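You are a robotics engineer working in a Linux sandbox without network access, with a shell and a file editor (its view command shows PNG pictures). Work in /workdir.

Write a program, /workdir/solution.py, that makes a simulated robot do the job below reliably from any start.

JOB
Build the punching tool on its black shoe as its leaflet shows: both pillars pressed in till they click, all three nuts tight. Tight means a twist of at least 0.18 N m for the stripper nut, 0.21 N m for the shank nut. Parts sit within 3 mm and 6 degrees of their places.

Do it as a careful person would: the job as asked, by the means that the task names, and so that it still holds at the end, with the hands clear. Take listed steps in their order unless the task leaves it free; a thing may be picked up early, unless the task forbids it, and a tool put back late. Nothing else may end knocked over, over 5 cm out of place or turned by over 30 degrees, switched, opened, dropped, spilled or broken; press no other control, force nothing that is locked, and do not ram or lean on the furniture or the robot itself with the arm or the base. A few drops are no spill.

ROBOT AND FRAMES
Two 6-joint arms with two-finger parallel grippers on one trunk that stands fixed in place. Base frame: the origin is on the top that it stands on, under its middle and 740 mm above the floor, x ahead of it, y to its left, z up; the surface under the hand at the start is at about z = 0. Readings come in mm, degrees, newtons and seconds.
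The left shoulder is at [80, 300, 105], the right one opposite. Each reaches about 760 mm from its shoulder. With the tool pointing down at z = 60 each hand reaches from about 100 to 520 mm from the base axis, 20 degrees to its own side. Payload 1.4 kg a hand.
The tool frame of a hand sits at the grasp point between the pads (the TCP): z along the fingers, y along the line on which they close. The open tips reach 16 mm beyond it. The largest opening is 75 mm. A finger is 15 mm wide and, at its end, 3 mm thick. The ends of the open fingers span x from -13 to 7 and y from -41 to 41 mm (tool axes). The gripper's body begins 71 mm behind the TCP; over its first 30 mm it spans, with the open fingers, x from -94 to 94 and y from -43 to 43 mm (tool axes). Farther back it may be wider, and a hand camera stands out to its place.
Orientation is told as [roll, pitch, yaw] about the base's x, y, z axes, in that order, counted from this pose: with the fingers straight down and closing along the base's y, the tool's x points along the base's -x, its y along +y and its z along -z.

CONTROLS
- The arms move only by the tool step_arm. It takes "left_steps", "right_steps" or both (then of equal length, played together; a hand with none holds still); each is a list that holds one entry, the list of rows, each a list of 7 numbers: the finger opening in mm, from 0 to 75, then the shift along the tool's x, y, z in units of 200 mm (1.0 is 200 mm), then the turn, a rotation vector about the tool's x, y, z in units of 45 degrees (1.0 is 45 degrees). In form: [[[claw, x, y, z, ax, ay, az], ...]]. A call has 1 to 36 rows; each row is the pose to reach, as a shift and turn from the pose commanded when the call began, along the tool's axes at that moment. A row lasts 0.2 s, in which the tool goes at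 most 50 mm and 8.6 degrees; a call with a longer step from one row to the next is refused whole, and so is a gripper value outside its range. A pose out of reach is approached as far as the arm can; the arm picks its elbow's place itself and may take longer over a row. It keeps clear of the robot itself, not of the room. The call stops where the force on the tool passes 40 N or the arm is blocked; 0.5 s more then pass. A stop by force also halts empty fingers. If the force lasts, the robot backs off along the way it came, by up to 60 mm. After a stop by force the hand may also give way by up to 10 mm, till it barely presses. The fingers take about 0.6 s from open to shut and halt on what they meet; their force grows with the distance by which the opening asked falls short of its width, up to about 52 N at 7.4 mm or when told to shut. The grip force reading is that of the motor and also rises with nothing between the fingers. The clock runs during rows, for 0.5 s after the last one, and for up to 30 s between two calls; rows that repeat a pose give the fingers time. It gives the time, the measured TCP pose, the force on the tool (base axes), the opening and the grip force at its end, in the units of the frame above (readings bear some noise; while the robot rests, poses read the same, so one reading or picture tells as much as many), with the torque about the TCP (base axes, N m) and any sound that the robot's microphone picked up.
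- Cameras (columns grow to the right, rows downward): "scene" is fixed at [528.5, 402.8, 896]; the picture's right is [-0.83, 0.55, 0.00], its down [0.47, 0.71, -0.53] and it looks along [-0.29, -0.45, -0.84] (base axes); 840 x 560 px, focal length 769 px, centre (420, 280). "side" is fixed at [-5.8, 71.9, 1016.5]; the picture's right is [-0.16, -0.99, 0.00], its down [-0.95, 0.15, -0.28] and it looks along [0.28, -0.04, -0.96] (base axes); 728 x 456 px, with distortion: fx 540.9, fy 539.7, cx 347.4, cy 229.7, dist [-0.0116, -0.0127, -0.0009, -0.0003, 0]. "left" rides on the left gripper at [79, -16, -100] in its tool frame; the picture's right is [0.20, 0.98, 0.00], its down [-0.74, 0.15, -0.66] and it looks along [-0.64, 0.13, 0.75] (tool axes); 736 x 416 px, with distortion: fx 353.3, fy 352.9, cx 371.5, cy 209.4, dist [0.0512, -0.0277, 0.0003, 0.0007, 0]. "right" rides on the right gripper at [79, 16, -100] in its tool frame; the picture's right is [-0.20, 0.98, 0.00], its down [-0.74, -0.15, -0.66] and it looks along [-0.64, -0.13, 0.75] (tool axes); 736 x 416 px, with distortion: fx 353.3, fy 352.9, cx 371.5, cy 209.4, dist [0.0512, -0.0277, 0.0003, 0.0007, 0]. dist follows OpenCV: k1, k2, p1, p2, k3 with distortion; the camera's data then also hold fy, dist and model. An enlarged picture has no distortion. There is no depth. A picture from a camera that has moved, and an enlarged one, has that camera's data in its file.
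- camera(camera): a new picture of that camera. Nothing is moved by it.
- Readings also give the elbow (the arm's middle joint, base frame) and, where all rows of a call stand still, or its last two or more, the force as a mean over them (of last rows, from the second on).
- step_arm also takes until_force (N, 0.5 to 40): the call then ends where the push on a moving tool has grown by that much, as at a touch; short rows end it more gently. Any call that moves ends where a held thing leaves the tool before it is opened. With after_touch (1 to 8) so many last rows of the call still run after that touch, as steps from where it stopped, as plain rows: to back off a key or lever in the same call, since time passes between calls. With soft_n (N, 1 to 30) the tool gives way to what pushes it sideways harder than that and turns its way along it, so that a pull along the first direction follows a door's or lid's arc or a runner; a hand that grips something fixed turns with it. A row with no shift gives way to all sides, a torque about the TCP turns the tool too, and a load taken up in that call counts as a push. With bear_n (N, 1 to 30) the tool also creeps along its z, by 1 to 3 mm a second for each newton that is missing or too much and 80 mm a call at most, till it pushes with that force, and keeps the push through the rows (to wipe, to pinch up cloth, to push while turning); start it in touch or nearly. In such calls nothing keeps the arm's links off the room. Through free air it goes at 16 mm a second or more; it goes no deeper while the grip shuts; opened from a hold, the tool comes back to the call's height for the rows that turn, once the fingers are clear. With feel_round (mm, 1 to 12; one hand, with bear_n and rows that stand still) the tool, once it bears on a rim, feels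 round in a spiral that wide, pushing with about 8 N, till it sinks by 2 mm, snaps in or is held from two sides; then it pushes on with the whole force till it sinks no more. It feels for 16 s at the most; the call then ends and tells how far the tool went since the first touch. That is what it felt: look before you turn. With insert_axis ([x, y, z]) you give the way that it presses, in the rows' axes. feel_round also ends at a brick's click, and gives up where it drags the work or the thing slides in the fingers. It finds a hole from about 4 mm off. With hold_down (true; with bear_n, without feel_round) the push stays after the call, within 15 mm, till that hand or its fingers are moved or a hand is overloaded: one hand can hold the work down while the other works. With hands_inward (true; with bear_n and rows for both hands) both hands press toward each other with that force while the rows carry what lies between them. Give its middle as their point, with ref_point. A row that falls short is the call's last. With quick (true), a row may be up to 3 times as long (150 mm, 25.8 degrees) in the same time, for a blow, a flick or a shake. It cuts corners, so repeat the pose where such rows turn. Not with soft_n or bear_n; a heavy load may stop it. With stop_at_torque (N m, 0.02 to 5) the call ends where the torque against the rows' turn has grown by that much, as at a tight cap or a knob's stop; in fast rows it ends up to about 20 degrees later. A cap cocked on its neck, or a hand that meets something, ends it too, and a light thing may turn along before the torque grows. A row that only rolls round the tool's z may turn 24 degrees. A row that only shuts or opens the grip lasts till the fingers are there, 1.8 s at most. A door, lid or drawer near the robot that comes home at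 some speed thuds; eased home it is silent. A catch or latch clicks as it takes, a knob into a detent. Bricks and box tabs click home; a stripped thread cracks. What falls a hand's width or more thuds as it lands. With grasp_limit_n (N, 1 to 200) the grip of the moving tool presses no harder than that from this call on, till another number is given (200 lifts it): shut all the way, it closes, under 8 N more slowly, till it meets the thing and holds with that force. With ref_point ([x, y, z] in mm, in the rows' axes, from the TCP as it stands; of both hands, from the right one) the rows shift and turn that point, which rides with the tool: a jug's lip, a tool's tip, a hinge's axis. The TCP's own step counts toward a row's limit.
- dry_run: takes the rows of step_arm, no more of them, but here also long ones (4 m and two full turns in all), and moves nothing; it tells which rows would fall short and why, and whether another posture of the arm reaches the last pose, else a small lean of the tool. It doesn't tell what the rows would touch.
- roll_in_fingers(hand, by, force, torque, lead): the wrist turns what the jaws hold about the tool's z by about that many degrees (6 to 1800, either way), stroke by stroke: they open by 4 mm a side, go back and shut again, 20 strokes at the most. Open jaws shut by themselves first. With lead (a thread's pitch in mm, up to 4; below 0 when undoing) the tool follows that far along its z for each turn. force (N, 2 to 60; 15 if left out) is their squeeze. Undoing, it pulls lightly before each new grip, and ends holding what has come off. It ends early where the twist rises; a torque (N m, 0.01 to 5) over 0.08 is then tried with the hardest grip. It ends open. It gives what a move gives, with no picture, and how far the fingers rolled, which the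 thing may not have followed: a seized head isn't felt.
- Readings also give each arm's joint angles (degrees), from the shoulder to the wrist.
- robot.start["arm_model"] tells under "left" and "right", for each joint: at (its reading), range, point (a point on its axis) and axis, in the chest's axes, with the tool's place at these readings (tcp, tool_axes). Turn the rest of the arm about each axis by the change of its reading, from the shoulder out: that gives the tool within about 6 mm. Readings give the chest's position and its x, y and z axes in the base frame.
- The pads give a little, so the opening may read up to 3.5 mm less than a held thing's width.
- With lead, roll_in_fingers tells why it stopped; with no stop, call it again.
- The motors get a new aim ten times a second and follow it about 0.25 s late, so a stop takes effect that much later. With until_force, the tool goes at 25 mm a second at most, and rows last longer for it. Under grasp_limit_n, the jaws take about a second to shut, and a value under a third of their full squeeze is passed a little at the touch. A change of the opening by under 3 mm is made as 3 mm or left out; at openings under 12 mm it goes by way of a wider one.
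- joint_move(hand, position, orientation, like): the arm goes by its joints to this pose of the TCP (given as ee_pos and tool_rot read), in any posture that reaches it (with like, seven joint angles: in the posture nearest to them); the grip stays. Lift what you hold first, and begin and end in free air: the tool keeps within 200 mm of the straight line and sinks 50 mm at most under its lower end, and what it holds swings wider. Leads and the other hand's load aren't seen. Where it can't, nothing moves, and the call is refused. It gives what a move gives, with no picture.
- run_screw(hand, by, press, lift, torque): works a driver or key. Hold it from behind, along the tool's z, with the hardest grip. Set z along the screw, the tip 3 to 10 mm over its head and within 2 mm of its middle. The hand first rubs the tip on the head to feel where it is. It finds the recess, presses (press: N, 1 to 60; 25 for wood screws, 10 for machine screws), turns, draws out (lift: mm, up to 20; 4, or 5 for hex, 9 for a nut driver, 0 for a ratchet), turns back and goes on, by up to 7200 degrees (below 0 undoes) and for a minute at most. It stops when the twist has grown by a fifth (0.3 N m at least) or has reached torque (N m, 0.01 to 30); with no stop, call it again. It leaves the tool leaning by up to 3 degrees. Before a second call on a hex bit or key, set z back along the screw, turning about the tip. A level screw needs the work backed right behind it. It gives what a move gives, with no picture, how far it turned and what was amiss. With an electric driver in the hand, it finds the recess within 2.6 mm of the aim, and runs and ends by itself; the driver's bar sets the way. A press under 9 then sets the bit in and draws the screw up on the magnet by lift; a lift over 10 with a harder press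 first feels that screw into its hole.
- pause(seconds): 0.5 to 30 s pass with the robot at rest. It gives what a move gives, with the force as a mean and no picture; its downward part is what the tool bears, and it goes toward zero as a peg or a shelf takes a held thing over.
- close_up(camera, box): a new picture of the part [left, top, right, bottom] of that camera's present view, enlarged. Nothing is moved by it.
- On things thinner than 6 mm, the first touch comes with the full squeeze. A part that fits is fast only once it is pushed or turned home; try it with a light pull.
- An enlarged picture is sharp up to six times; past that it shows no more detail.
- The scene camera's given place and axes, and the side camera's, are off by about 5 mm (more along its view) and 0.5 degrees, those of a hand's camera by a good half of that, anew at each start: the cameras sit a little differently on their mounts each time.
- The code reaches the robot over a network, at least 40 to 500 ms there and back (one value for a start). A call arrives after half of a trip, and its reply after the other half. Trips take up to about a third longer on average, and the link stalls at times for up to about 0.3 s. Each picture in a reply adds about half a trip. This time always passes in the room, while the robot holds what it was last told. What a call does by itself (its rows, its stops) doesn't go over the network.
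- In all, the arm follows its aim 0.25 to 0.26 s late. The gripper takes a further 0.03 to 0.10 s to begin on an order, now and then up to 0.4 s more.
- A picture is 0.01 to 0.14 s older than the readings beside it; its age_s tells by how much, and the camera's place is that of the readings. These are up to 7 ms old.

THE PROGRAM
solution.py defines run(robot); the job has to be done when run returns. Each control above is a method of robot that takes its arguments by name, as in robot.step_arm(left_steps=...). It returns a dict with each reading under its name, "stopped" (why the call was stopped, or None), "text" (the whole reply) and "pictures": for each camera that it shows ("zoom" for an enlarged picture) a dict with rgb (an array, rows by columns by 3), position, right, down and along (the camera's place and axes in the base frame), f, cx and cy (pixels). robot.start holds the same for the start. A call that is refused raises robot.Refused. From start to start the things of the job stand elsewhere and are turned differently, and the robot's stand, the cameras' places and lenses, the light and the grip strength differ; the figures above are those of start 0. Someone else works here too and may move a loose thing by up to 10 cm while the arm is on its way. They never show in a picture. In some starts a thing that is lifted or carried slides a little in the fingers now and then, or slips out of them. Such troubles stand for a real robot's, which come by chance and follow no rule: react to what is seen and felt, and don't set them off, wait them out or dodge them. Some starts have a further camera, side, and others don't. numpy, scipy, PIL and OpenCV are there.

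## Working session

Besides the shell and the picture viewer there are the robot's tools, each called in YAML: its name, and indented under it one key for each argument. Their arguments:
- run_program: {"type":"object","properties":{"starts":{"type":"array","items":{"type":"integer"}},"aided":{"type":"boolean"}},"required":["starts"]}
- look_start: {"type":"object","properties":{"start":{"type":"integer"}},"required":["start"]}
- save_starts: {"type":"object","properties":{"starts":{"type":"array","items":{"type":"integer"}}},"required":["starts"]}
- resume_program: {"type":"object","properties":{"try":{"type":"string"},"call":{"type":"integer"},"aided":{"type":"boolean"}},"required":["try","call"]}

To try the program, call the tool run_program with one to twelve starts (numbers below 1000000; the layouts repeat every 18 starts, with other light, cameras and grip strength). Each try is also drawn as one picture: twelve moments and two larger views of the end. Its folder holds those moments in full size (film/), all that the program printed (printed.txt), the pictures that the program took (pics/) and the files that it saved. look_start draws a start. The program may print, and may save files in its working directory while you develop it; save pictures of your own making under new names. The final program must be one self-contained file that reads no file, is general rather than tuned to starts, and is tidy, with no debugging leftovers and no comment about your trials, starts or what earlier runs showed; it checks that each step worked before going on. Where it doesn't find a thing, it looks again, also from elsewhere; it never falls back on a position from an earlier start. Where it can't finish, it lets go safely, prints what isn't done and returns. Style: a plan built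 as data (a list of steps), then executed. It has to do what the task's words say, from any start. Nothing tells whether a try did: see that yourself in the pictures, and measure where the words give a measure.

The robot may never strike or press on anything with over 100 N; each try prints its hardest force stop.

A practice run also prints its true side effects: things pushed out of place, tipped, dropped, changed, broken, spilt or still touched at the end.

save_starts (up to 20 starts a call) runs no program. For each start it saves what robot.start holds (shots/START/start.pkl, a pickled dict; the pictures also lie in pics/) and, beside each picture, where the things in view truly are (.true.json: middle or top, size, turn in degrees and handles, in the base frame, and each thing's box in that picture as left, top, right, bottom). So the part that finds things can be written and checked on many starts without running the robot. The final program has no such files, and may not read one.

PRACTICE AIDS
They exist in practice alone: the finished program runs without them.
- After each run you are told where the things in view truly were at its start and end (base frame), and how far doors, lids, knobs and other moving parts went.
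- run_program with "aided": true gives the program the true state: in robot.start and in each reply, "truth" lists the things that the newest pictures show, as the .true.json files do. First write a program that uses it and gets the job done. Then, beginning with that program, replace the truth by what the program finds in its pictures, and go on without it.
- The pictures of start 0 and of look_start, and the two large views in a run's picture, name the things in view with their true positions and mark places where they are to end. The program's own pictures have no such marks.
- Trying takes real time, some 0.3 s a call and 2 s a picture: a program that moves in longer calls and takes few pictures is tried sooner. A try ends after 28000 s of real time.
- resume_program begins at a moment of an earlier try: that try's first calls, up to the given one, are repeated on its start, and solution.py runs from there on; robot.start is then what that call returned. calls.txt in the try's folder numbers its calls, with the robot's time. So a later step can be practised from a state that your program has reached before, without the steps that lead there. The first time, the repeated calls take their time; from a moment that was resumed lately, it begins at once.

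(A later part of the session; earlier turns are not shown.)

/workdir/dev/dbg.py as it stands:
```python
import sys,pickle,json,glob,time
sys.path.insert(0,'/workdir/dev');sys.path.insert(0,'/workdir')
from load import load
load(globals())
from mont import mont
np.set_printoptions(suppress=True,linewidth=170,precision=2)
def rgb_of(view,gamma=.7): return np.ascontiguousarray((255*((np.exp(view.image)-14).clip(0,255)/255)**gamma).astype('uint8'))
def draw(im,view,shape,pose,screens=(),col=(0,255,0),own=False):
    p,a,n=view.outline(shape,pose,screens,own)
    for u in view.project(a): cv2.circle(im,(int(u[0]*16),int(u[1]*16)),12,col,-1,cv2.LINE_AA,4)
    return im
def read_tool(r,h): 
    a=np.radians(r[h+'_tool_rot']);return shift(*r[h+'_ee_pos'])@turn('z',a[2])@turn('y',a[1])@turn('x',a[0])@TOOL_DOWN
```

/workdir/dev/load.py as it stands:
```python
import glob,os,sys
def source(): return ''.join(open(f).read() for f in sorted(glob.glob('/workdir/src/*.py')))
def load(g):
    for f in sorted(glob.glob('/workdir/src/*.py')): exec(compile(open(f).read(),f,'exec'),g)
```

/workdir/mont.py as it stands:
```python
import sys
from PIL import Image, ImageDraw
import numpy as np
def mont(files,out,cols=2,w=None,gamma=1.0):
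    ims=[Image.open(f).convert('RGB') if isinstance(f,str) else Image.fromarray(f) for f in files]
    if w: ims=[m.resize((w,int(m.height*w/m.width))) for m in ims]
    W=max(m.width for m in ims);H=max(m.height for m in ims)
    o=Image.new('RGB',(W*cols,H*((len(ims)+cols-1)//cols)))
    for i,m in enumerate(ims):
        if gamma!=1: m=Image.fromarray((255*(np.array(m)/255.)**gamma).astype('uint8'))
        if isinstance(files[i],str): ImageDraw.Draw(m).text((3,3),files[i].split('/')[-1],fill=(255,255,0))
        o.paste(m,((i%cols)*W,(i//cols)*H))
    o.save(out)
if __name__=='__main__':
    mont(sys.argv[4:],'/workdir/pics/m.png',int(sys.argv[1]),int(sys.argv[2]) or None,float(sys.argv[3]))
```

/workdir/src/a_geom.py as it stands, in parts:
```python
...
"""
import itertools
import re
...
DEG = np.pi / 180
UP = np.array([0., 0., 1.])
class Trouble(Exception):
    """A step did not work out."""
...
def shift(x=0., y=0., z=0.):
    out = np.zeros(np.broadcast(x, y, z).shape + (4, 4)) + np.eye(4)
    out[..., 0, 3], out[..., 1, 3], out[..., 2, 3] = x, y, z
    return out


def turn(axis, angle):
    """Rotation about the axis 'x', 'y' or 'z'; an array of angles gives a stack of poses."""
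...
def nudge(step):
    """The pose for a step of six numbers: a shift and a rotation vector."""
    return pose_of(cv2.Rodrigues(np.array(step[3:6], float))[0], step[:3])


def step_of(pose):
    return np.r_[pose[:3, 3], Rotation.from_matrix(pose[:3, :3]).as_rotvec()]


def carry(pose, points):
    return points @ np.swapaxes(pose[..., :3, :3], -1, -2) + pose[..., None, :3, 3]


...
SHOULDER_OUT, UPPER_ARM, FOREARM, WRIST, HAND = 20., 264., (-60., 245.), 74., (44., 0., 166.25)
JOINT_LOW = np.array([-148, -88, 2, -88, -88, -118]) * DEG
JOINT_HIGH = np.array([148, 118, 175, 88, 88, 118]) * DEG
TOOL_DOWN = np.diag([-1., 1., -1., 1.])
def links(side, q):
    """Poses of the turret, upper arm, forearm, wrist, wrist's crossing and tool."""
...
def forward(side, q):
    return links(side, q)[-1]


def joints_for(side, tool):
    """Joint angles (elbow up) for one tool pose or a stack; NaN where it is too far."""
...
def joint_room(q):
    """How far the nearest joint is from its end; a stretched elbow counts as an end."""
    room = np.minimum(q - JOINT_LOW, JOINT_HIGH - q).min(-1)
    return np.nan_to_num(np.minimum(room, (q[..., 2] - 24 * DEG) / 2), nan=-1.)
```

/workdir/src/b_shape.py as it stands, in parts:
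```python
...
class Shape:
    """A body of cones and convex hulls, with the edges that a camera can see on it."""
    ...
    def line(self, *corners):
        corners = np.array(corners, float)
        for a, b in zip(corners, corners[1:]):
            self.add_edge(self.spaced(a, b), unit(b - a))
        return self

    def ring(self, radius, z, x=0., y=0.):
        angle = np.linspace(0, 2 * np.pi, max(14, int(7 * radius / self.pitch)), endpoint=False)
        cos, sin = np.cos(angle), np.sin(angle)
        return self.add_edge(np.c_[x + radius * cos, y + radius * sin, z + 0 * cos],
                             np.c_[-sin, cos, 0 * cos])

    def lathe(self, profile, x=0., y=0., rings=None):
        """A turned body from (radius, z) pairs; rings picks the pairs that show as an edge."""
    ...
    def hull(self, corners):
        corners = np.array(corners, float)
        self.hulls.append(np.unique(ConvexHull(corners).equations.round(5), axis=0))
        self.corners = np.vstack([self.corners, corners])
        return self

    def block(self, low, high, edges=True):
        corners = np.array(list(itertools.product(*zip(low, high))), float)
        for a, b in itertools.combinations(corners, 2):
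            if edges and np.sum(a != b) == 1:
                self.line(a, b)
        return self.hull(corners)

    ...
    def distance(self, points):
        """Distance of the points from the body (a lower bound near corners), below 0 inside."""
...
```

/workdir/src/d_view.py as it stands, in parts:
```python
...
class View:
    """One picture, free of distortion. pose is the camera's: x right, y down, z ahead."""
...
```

View /workdir/pics/m.png

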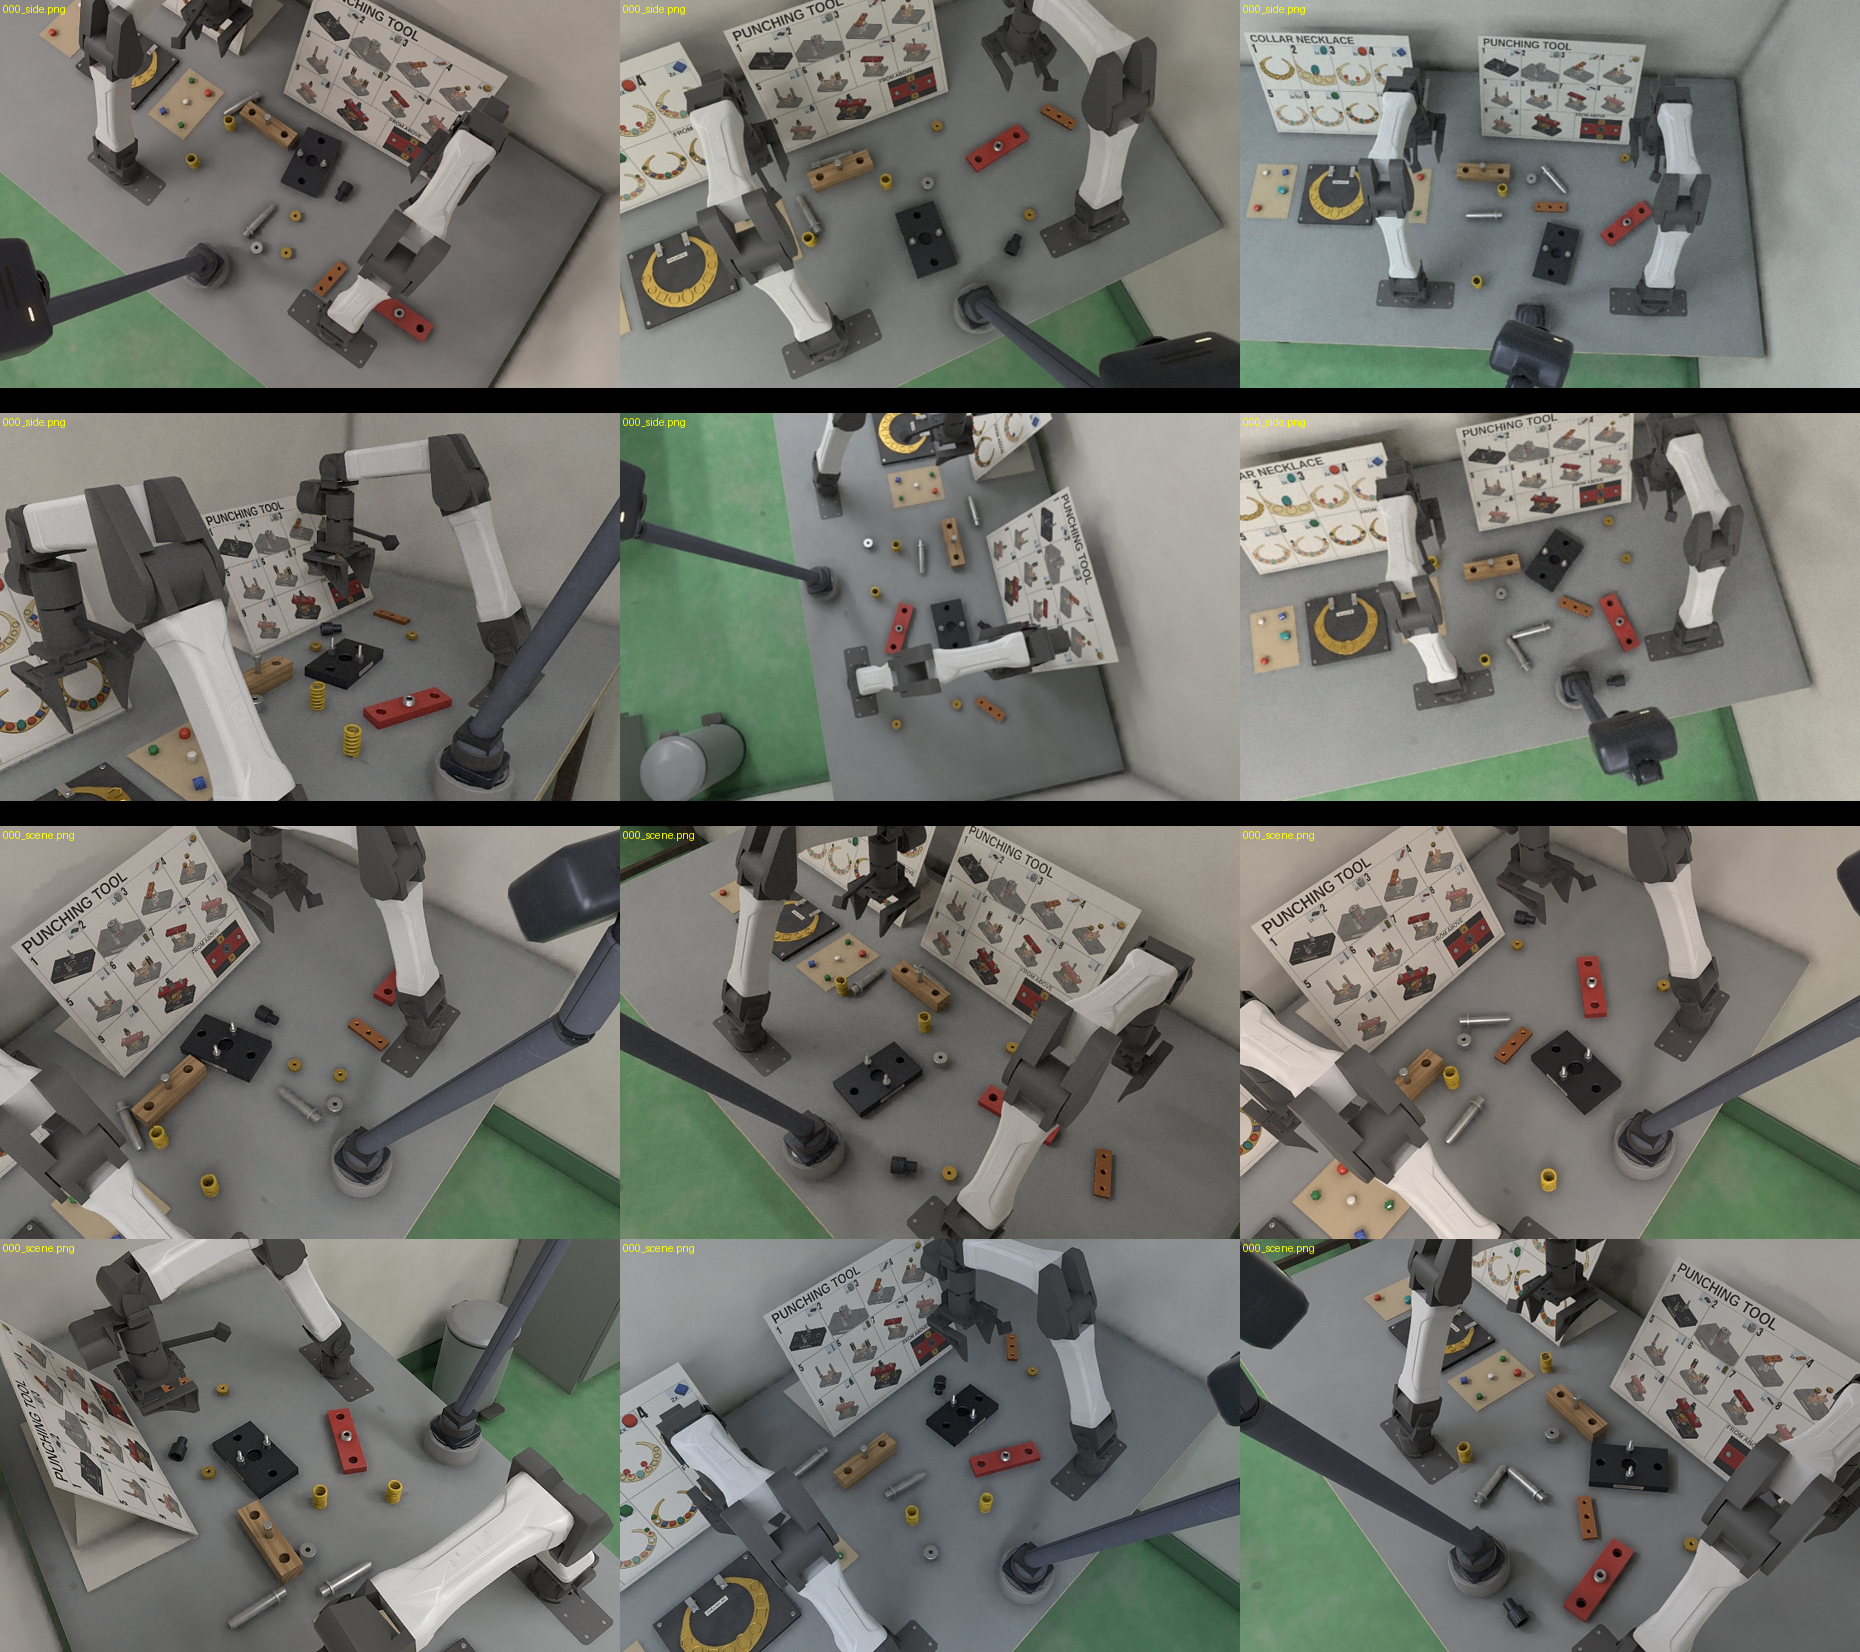

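```bash
cd /workdir; cat > src/c_parts.py <<'E'


# ---------------------------------------------------------------- the things, as measured

SHOE_TOP, STUD_Y, BORE_X = 20., 30., 55.


def shoe_shape():
    shape = Shape(2.5).block((-75, -45, 0), (75, 45, SHOE_TOP)).ring(14, SHOE_TOP)
    for sign in (-1, 1):
        shape.ring(8.2, SHOE_TOP, sign * BORE_X)
        shape.lathe([(7, SHOE_TOP), (7, 34), (3, 34), (3, 53.5), (2, 55)], 0, sign * STUD_Y, (1, 4))
    return shape


def bar_shape():
    shape = Shape().block((-43, -13, 0), (43, 13, 10)).ring(4.5, 10)
    return shape.ring(3.7, 10, -STUD_Y).ring(3.7, 10, STUD_Y)


def plate_shape():
    shape = Shape(2.5).block((-75, -22, 0), (75, 22, 16)).lathe([(9.5, 16), (9.5, 26)], rings=(1,))
    return shape.ring(5.6, 26).ring(8.3, 16, -BORE_X).ring(8.3, 16, BORE_X)


def rack_shape():
    return Shape(2.5).block((-71, -20, 0), (71, 20, 34)).ring(8.7, 34, -48).ring(8.7, 34, 48)


def leaflet_shape():
    face = [(0, -210, 0), (0, 210, 0), (150, 210, 265), (150, -210, 265)]
    return Shape(8.).line(*face, face[0]).hull(face + [(193, -210, 0), (193, 210, 0)])


def hand_shape(opening):
    """The two fingers and the gripper's body in the tool frame, with the fingers' outlines."""
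    shape = Shape(1.5)
    for sign in (-1, 1):
        def at(*corners):
            return [(x, sign * (y + opening / 2), z) for x, y, z in corners]
        shape.line(*at((7, 23, -50), (6.8, 7.2, -11.5), (6.3, 2.7, 16), (6.3, 0, 16),
                       (-5.7, 0, 16), (-25.8, 0, -10), (-43.2, 0, -35)))
        middle = [(6.8, 0, -11.5), (6.8, 7.2, -11.5), (-27, 0, -11.5), (-27, 7.2, -11.5)]
        upper = [(7, 0, -50), (7, 23, -50), (-60, 0, -50), (-60, 23, -50)]
        shape.hull(at((6.3, 0, 16), (6.3, 2.7, 16), (-5.7, 0, 16), (-5.7, 2.7, 16), *middle))
        shape.hull(at(*middle, *upper))
        shape.hull(at(*upper, *itertools.product((7, -94), (0, 25), (-60, -72))))
    return shape.block((-94, -45, -100), (10, 45, -64), edges=False)


class Kind:
    """What all things of one sort share. Their frame stands at the foot, with z up when fitted.

    grips: (height on the axis, width there, how far the fingertips reach past that point).
    lying: (height of the axis at the foot, its slope) for a round part on its side.
    """

    def __init__(self, name, shape, grips=(), lying=None):
        self.name, self.shape, self.grips = name, shape, grips
        self.round = not shape.hulls
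        self.middle = (shape.corners.min(0) + shape.corners.max(0)) / 2
        self.size = np.ptp(shape.corners, axis=0)
        self.standing = np.eye(4)
        self.lying = lying and shift(-self.middle[2], 0, lying[0]) @ turn('y', np.pi / 2 + lying[1] * DEG)


SHOE = Kind('shoe', shoe_shape())
RACK = Kind('rack', rack_shape())
LEAFLET = Kind('leaflet', leaflet_shape())
DIE = Kind('die', Shape(1.5).lathe([(13.5, 0), (13.5, 21), (12.5, 22)], rings=(0, 2)).ring(4.2, 22),
           [(17.5, 27, 5)], (13.5, 0))
BAR = Kind('stripper bar', bar_shape(), [(5.5, 26, 4)])
NUT = Kind('stripper nut', Shape(1.5).lathe([(12.4, 4), (12.4, 14)]).ring(3.4, 14), [(8, 25, 5)])
PILLAR = Kind('pillar', Shape(1.5).lathe([(8, 0), (8, 14), (13, 14), (13, 18), (8, 18), (8, 94), (6, 99)],
                                         rings=(0, 2, 3, 6)), [(48, 16, 7), (62, 16, 7), (78, 16, 7)], (14.2, 3.8))
SPRING = Kind('spring', Shape(1.5).lathe([(12.4, 1), (12.4, 43)]).ring(8.4, 43), [(28, 25, 7)], (12.5, 0))
PLATE = Kind('punch plate', plate_shape(), [(7.5, 44, 5.5)])
PUNCH = Kind('punch', Shape(1.).lathe([(5, 0), (5, 60), (7.5, 60), (7.5, 65)], rings=(2, 3)), [(62, 15, 6)], (5, -2.4))
SHANK = Kind('shank nut', Shape(1.5).lathe([(14.5, 0), (14.5, 24), (9, 24), (9, 44)], rings=(0, 1, 3)).ring(10.7, 0),
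             [(14, 29, 7), (37, 18, 7)], (14.5, 0))
POLE = Kind('camera pole', Shape(9.).lathe([(52, 0), (52, 45), (42, 45), (42, 80), (24, 80), (24, 900)]))
FOOT = Kind('foot of an arm', Shape(9.).block((-40, -102, 0), (40, 102, 6)).lathe([(48, 0), (48, 140)]))


class Thing:
    def __init__(self, kind, pose):
        self.kind, self.pose = kind, pose
        self.seat = None  # its pose in the shoe's frame, once it is fitted

    @property
    def middle(self):
        return self.pose[:3, :3] @ self.kind.middle + self.pose[:3, 3]

    @property
    def upright(self):
        return self.pose[2, 2] > .9
E
cat > src/e_arm.py <<'E'


# ---------------------------------------------------------------- driving an arm

FRICTION_BAND = np.array([.4, .55, .7, .7, .5, .45]) * DEG
LINK_MASSES = [(1, (0, 0, 130), 1.2), (2, (-45, 0, 130), 1.), (3, (0, 0, 40), .45), (4, (0, 0, 20), .4),
               (5, (-35, 0, -95), .7)]


def gravity_torques(side, q):
    """What the arm's own weight loads each joint with, in N m."""
    frames = links(side, q)
    out = np.zeros(np.shape(q))
    for joint, axis in ((1, 1), (2, 1), (3, 1), (4, 0), (5, 2)):
        frame = frames[min(joint, 4)]
        for link, place, mass in LINK_MASSES[joint - 1:]:
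            lever = carry(frames[link], np.array([place]))[..., 0, :] - frame[..., :3, 3]
            out[..., joint] += np.sum(np.cross(lever, -UP * mass / 102) * frame[..., :3, axis], -1)
    return out


class Arm:
    """One arm. Its motors read the joints with an error, which errors[] models: offsets, then sag."""

    def __init__(self, robot, side):
        self.robot, self.side = robot, side
        self.errors = np.zeros(12)
        self.held, self.hold = None, None  # the thing in the fingers and its pose in the tool frame
        self.take_in(robot.start)
        self.aim, self.opening = self.motors, 75.
        self.mount = inv(self.reading) @ View(robot.start['pictures'][side]).given

    def take_in(self, reply):
        roll, pitch, yaw = np.radians(reply[self.side + '_tool_rot'])
        self.reading = (shift(*reply[self.side + '_ee_pos'])
                        @ turn('z', yaw) @ turn('y', pitch) @ turn('x', roll) @ TOOL_DOWN)
        self.motors = joints_for(self.side, self.reading)
        self.width, self.reply = reply[self.side + '_width'], reply
        self.force = np.array(reply[self.side + '_force'])
        if self.held:
            self.held.pose = self.tool @ self.hold
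        return reply

    def error(self, q, errors=None):
        errors = self.errors if errors is None else errors
        return errors[:6] + errors[6:] * gravity_torques(self.side, q)

    @property
    def joints(self):
        return self.motors + self.error(self.motors)

    @property
    def tool(self):
        return forward(self.side, self.joints)

    def play(self, aims, openings=None, **options):
        """Sends one row for each set of motor angles."""
        openings = np.broadcast_to(self.opening if openings is None else openings, len(aims))
        steps = [step_of(pose) for pose in inv(forward(self.side, self.aim)) @ forward(self.side, aims)]
        rows = [[float(opening), *(step[:3] / 200).tolist(), *(step[3:] / (45 * DEG)).tolist()]
                for opening, step in zip(openings, steps)]
        reply = self.take_in(self.robot.step_arm(**{self.side + '_steps': [rows]}, **options))
        self.opening = openings[-1]
        gave_way = reply['stopped'] or 'out of reach' in reply['text'] or 'bear_n' in options
        self.aim = self.motors if gave_way else aims[-1]
        return reply

    def aims_for(self, path, stride, swivel=7.5 * DEG):
        """Motor angles along a path of true joint angles, at most stride mm and swivel apart."""
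        path = np.array(path)
        path = np.vstack([self.aim, path - self.error(path - self.error(path))])
        fine = np.vstack([np.linspace(a, b, 12, endpoint=False) for a, b in zip(path, path[1:])] + [path[-1]])
        poses = forward(self.side, fine)
        moves = inv(poses[:-1]) @ poses[1:]
        effort = np.maximum(norm(moves[:, :3, 3], axis=1) / stride,
                            Rotation.from_matrix(moves[:, :3, :3]).magnitude() / swivel)
        effort = np.r_[0, np.cumsum(effort + 1e-9)]
        marks = np.linspace(0, effort[-1], int(effort[-1] * 1.04) + 2)[1:]
        return np.stack([np.interp(marks, effort, column) for column in fine.T], 1)

    def follow(self, path, stride=44., opening=None, **options):
        aims = self.aims_for(path, stride)
        for first in range(0, len(aims), 36):
            reply = self.play(aims[first:first + 36], opening, **options)
            if reply['stopped'] or 'out of reach' in reply['text']:
                break
        return reply

    def line_to(self, goal):
        """True joint angles along the straight way to a tool pose."""
        start = self.tool
        step = step_of(inv(start) @ goal)
        count = 1 + int(norm(step[:3]) / 12 + norm(step[3:]) / .15)
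        path = joints_for(self.side, np.array([start @ nudge(step * k / count) for k in range(1, count + 1)]))
        if not (joint_room(path) > -1.5 * DEG).all():
            raise Trouble(f'the {self.side} arm cannot reach along its way')
        return path

    def slide(self, goal, stride=15., **options):
        return self.follow(self.line_to(goal), stride, **options)

    def grip(self, opening, **options):
        return self.play(self.aim[None], opening, **options)

    def reset_aim(self):
        """After a touch the robot's command is unknown; a move by joints to where it stands sets it."""
        angles = Rotation.from_matrix((self.reading @ TOOL_DOWN)[:3, :3]).as_euler('xyz', degrees=True)
        aim = self.motors
        self.take_in(self.robot.joint_move(hand=self.side, position=self.reading[:3, 3].tolist(),
                                           orientation=angles.tolist()))
        self.aim = aim
E
cat > src/f_room.py <<'E'


# ---------------------------------------------------------------- keeping clear of things

def beads(*corners, radius, pitch):
    """Balls (x, y, z, radius) along a line of corners."""
    corners = np.array(corners, float)
    rows = [np.linspace(a, b, 2 + int(norm(b - a) / pitch)) for a, b in zip(corners, corners[1:])]
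    points = np.unique(np.vstack(rows), axis=0)
    return np.c_[points, np.full(len(points), radius)]


@functools.cache
def hand_balls(side, opening):
    """Balls that fill the fingers, the gripper and its camera, in the tool frame."""
    finger = np.vstack([
        beads((4, 4, -10), (5, 1.4, 14.6), (-4.4, 1.4, 14.6), (-24, 4, -10), radius=1.4, pitch=5),
        beads((5, 6, -11), (5, 3.6, 2), (-14, 3.6, 2), (-25, 6, -11), radius=1.4, pitch=7),
        beads((2, 6, -22), (-30, 6, -22), radius=5.5, pitch=9),
        beads((0, 9, -36), (-40, 9, -36), radius=8.5, pitch=12),
        beads((-3, 12, -54), (-62, 12, -54), radius=13, pitch=16)]) + [0, opening / 2, 0, 0]
    eye = 16 if side == 'right' else -16
    body = [beads((-82, y, z), (-2, y, z), radius=18, pitch=20) for y in (-31, 0, 31) for z in (-74, -92)]
    return np.vstack([finger, finger * [1, -1, 1, 1], *body, [(84, eye, -107, 25)],
                      beads((-10, 0, -125), (70, eye, -115), radius=15, pitch=20),
                      beads((-44, 0, -120), (-44, 0, -166), radius=42, pitch=30)])


ARM_BALLS = [(1, beads((0, 0, 120), (0, 0, UPPER_ARM), radius=48, pitch=50)),
             (2, beads((-45, 0, 0), (FOREARM[0], 0, FOREARM[1]), radius=42, pitch=50)),
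             (3, np.array([(0, 0, 45, 50.)]))]


def load_balls(kind):
    """Balls that fill a part, in its own frame."""
    half = kind.size / 2
    if kind.round:
        radius = min(half[0], half[2])
        return beads((0, 0, radius / 2), (0, 0, 2 * kind.middle[2] - radius / 2), radius=half[0], pitch=8)
    edge = min(half[2], 8)
    x, y = half[:2] - edge / 2
    return beads((x, y, edge), (-x, y, edge), (-x, -y, edge), (x, -y, edge), (x, y, edge), radius=edge, pitch=14)


def body_balls(side, q, opening, load=None):
    """Centres and radii of the balls that fill an arm at joint angles q; load is (kind, hold)."""
    frames = links(side, q)
    groups = [(frames[5], hand_balls(side, round(opening)))] + [(frames[k], balls) for k, balls in ARM_BALLS]
    if load:
        groups.append((frames[5] @ load[1], load_balls(load[0])))
    return (np.concatenate([carry(frame, balls[:, :3]) for frame, balls in groups], -2),
            np.concatenate([balls[:, 3] for _, balls in groups]))


def gaps(centres, radii, things, cap=30.):
    """For each ball its distance from the nearest of the things, up to cap."""
    radii = np.broadcast_to(radii, centres.shape[:-1])
    out = np.full(radii.shape, cap)
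    flat, reach = centres.reshape(-1, 3), radii.max() + cap
    low, high = flat.min(0) - reach, flat.max(0) + reach
    for thing in things:
        corners = carry(thing.pose, thing.kind.shape.corners)
        first, last = corners.min(0), corners.max(0)
        if (first < high).all() and (last > low).all():
            near = (np.maximum(first - centres, centres - last).max(-1) < radii + cap)
            gap = thing.kind.shape.distance(carry(inv(thing.pose), centres[near])) - radii[near]
            out[near] = np.minimum(out[near], gap)
    return out


def find_way(start, goal, room, rng):
    """Joint angles to pass between start and goal so that room(path) stays wide enough."""
    ends = np.minimum(room(np.array([start, goal])) - 1.5, 14)

    def clear(a, b):
        path = np.linspace(a, b, 3 + int(abs(b - a).max() / (2.2 * DEG)))
        need = np.minimum(14, np.minimum(ends[0] + 30 * abs(path - start).max(1),
                                         ends[1] + 30 * abs(path - goal).max(1)))
        return all((room(path[k::3]) >= need[k::3]).all() for k in (1, 2, 0))

    if clear(start, goal):
        return [goal]
    trees = [[[start]], [[goal]]]
    for attempt in range(400):
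        grown, other = trees[attempt % 2], trees[1 - attempt % 2]
        branch = grown[rng.integers(len(grown)) if attempt > 12 else 0]
        span = rng.uniform(.3, 1.) * (1 + attempt / 60)
        via = (branch[-1] + rng.uniform(0, .5) * (other[0][0] - branch[-1])
               + span * (np.array([0, -14, -6, 0, 0, 0]) + rng.normal(size=6) * [5, 7, 9, 12, 8, 10]) * DEG)
        via = via.clip(JOINT_LOW + 4 * DEG, JOINT_HIGH - 4 * DEG)
        if joint_room(via) < 2 * DEG or not clear(branch[-1], via):
            continue
        grown.append(branch + [via])
        for twig in sorted(other, key=lambda twig: len(twig) + norm(twig[-1] - via))[:3]:
            if clear(via, twig[-1]):
                way = (grown[-1] + twig[::-1])[::1 if attempt % 2 == 0 else -1]
                for k in range(len(way) - 2, 0, -1):
                    if clear(way[k - 1], way[k + 1]):
                        del way[k]
                return way[1:]
    raise Trouble('no clear way for the arm')
E
sed -i 's/^import itertools/import functools\nimport itertools/' src/a_geom.py
cd dev; cat > t1.py <<'E'
from dbg import *
for q in ([0,-35,115,70,0,0],[0,-45,125,60,0,0],[0,-50,110,70,0,0],[0,-30,90,80,0,0],[0,-60,140,50,0,0]):
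    T=forward('right',np.radians(q));print(q,T[:3,3],T[:3,2],gravity_torques('right',np.radians(q)),links('right',np.radians(q))[2][:3,3])
print(len(hand_balls('left',30)))
for k in (PILLAR,SHANK,PUNCH): print(k.name,carry(k.lying,np.array([[0,0,0],k.middle,2*k.middle])))
t=time.time();q=np.random.rand(100,6);c,r=body_balls('left',q,30);print(c.shape,time.time()-t)
E
python t1.py; python ../mont.py 3 620 0.6 $(ls ../runs/005_start0/pics/*zoom.png | tail -3)
```

```text
[0, -35, 115, 70, 0, 0] [ 241.45 -300.    192.83] [ 0.5   0.   -0.87] [0.   0.74 5.4  0.72 0.   0.  ] [ -71.42 -300.    321.26]
[0, -45, 125, 60, 0, 0] [ 244.91 -300.    180.98] [ 0.64  0.   -0.77] [ 0.   -0.12  5.63  0.94  0.    0.  ] [-106.68 -300.    291.68]
[0, -50, 110, 70, 0, 0] [ 215.7  -300.    261.02] [ 0.77  0.   -0.64] [ 0.   -1.43  4.79  1.14  0.    0.  ] [-122.24 -300.    274.7 ]
[0, -30, 90, 80, 0, 0] [ 250.9  -300.    295.77] [ 0.64  0.   -0.77] [0.   0.53 4.6  0.94 0.   0.  ] [ -52.   -300.    333.63]
[0, -60, 140, 50, 0, 0] [ 237.99 -300.    150.5 ] [ 0.77  0.   -0.64] [ 0.   -1.21  5.83  1.14  0.    0.  ] [-148.63 -300.    237.  ]
124
pillar [[-49.5    0.    14.2 ]
 [ -0.11   0.    10.92]
 [ 49.28   0.     7.64]]
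shank nut [[-22.    0.   14.5]
 [  0.    0.   14.5]
 [ 22.    0.   14.5]]
punch [[-32.5    0.     5.  ]
 [ -0.03   0.     6.36]
 [ 32.44   0.     7.72]]
(100, 135, 3) 0.00070953369140625
```

View /workdir/pics/m.png

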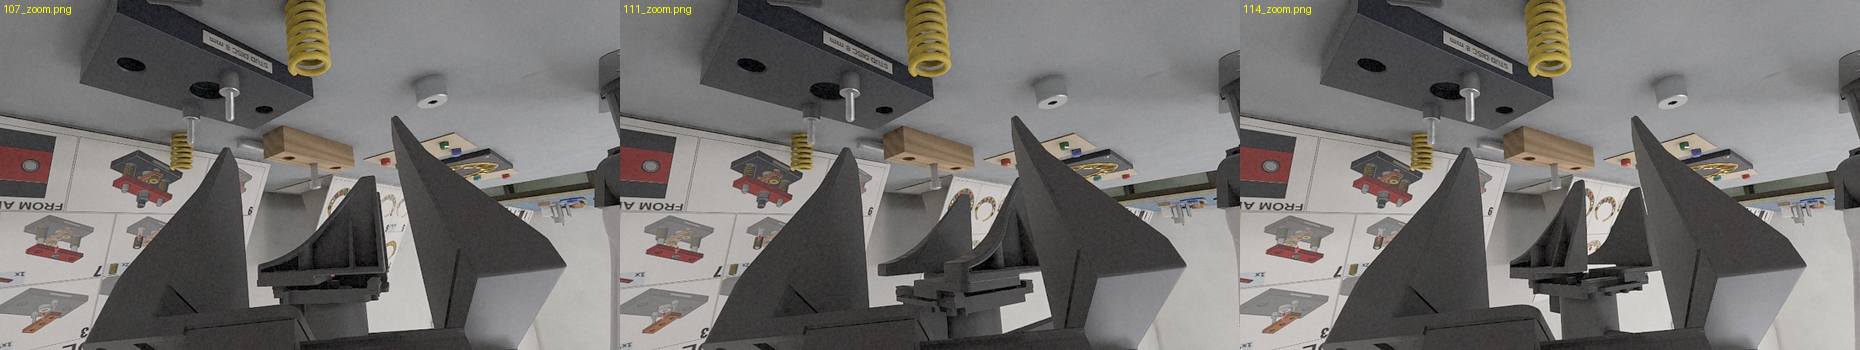

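```bash
cd /workdir; python - <<'E'
import pickle,numpy as np
s,o=pickle.load(open('runs/005_start0/out.pkl','rb'))
for e in o[:2]+o[16:19]:
    z=e['c']['pictures']['zoom'];print({k:(v if k!='rgb' else v.shape) for k,v in z.items()})
print({k:(v if k!='rgb' else v.shape) for k,v in s['pictures']['left'].items()})
print({k:(v if k!='rgb' else v.shape) for k,v in s['pictures']['scene'].items()})
print(e['c']['text'][:600]); print(e['c']['taken'])
E
```

```text
{'position': array([285.4, 281.8, 213.4]), 'right': array([-0.2005,  0.9791, -0.0354]), 'down': array([0.6155, 0.154 , 0.773 ]), 'along': array([ 0.7623,  0.1331, -0.6334]), 'f': 357.8, 'cx': 372.5, 'cy': 209.4, 'age_s': 0.022, 'rgb': (416, 736, 3)}
{'position': array([285.4, 281.8, 213.4]), 'right': array([-0.2005,  0.9791, -0.0354]), 'down': array([0.6155, 0.154 , 0.773 ]), 'along': array([ 0.7623,  0.1331, -0.6334]), 'f': 818.4, 'cx': 371.6, 'cy': 252.5, 'age_s': 0.039, 'rgb': (416, 736, 3)}
{'position': array([176.1, -45.6, 182.6]), 'right': array([0.2991, 0.9149, 0.2711]), 'down': array([ 0.4935, -0.3915,  0.7767]), 'along': array([ 0.8168, -0.0985, -0.5685]), 'f': 434.0, 'cx': 369.1, 'cy': 254.0, 'age_s': 0.034, 'rgb': (416, 736, 3)}
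{'position': array([ 217.8, -160.6,  182.4]), 'right': array([-0.3796,  0.8593,  0.3428]), 'down': array([ 0.6583, -0.0094,  0.7527]), 'along': array([ 0.6501,  0.5114, -0.5621]), 'f': 440.3, 'cx': 369.2, 'cy': 257.7, 'age_s': 0.048, 'rgb': (416, 736, 3)}
{'position': array([ 239.3, -148.8,  224.6]), 'right': array([-0.8191, -0.2636, -0.5096]), 'down': array([-0.4981,  0.7673,  0.4037]), 'along': array([ 0.2846,  0.5845, -0.7598]), 'f': 477.0, 'cx': 369.1, 'cy': 279.2, 'age_s': 0.041, 'rgb': (416, 736, 3)}
{'position': array([320.6, 280.1, 211.2]), 'right': array([-0.2027,  0.9793,  0.002 ]), 'down': array([0.7547, 0.1549, 0.6375]), 'along': array([ 0.6239,  0.1307, -0.7705]), 'f': 353.3, 'cx': 371.5, 'cy': 209.4, 'fy': 352.9, 'dist': array([ 0.0512, -0.0277,  0.0003,  0.0007,  0.    ]), 'model': 'radial', 'age_s': 0.022, 'rgb': (416, 736, 3)}
{'position': array([528.5, 402.8, 896. ]), 'right': array([-0.8348,  0.5505,  0.    ]), 'down': array([ 0.4652,  0.7054, -0.5348]), 'along': array([-0.2944, -0.4464, -0.845 ]), 'f': 769.3, 'cx': 420.0, 'cy': 280.0, 'age_s': 0.096, 'rgb': (560, 840, 3)}
1.35 times; it has an f, cx and cy of its ownTraceback (most recent call last):
  File "<stdin>", line 7, in <module>
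KeyError: 'taken'
```

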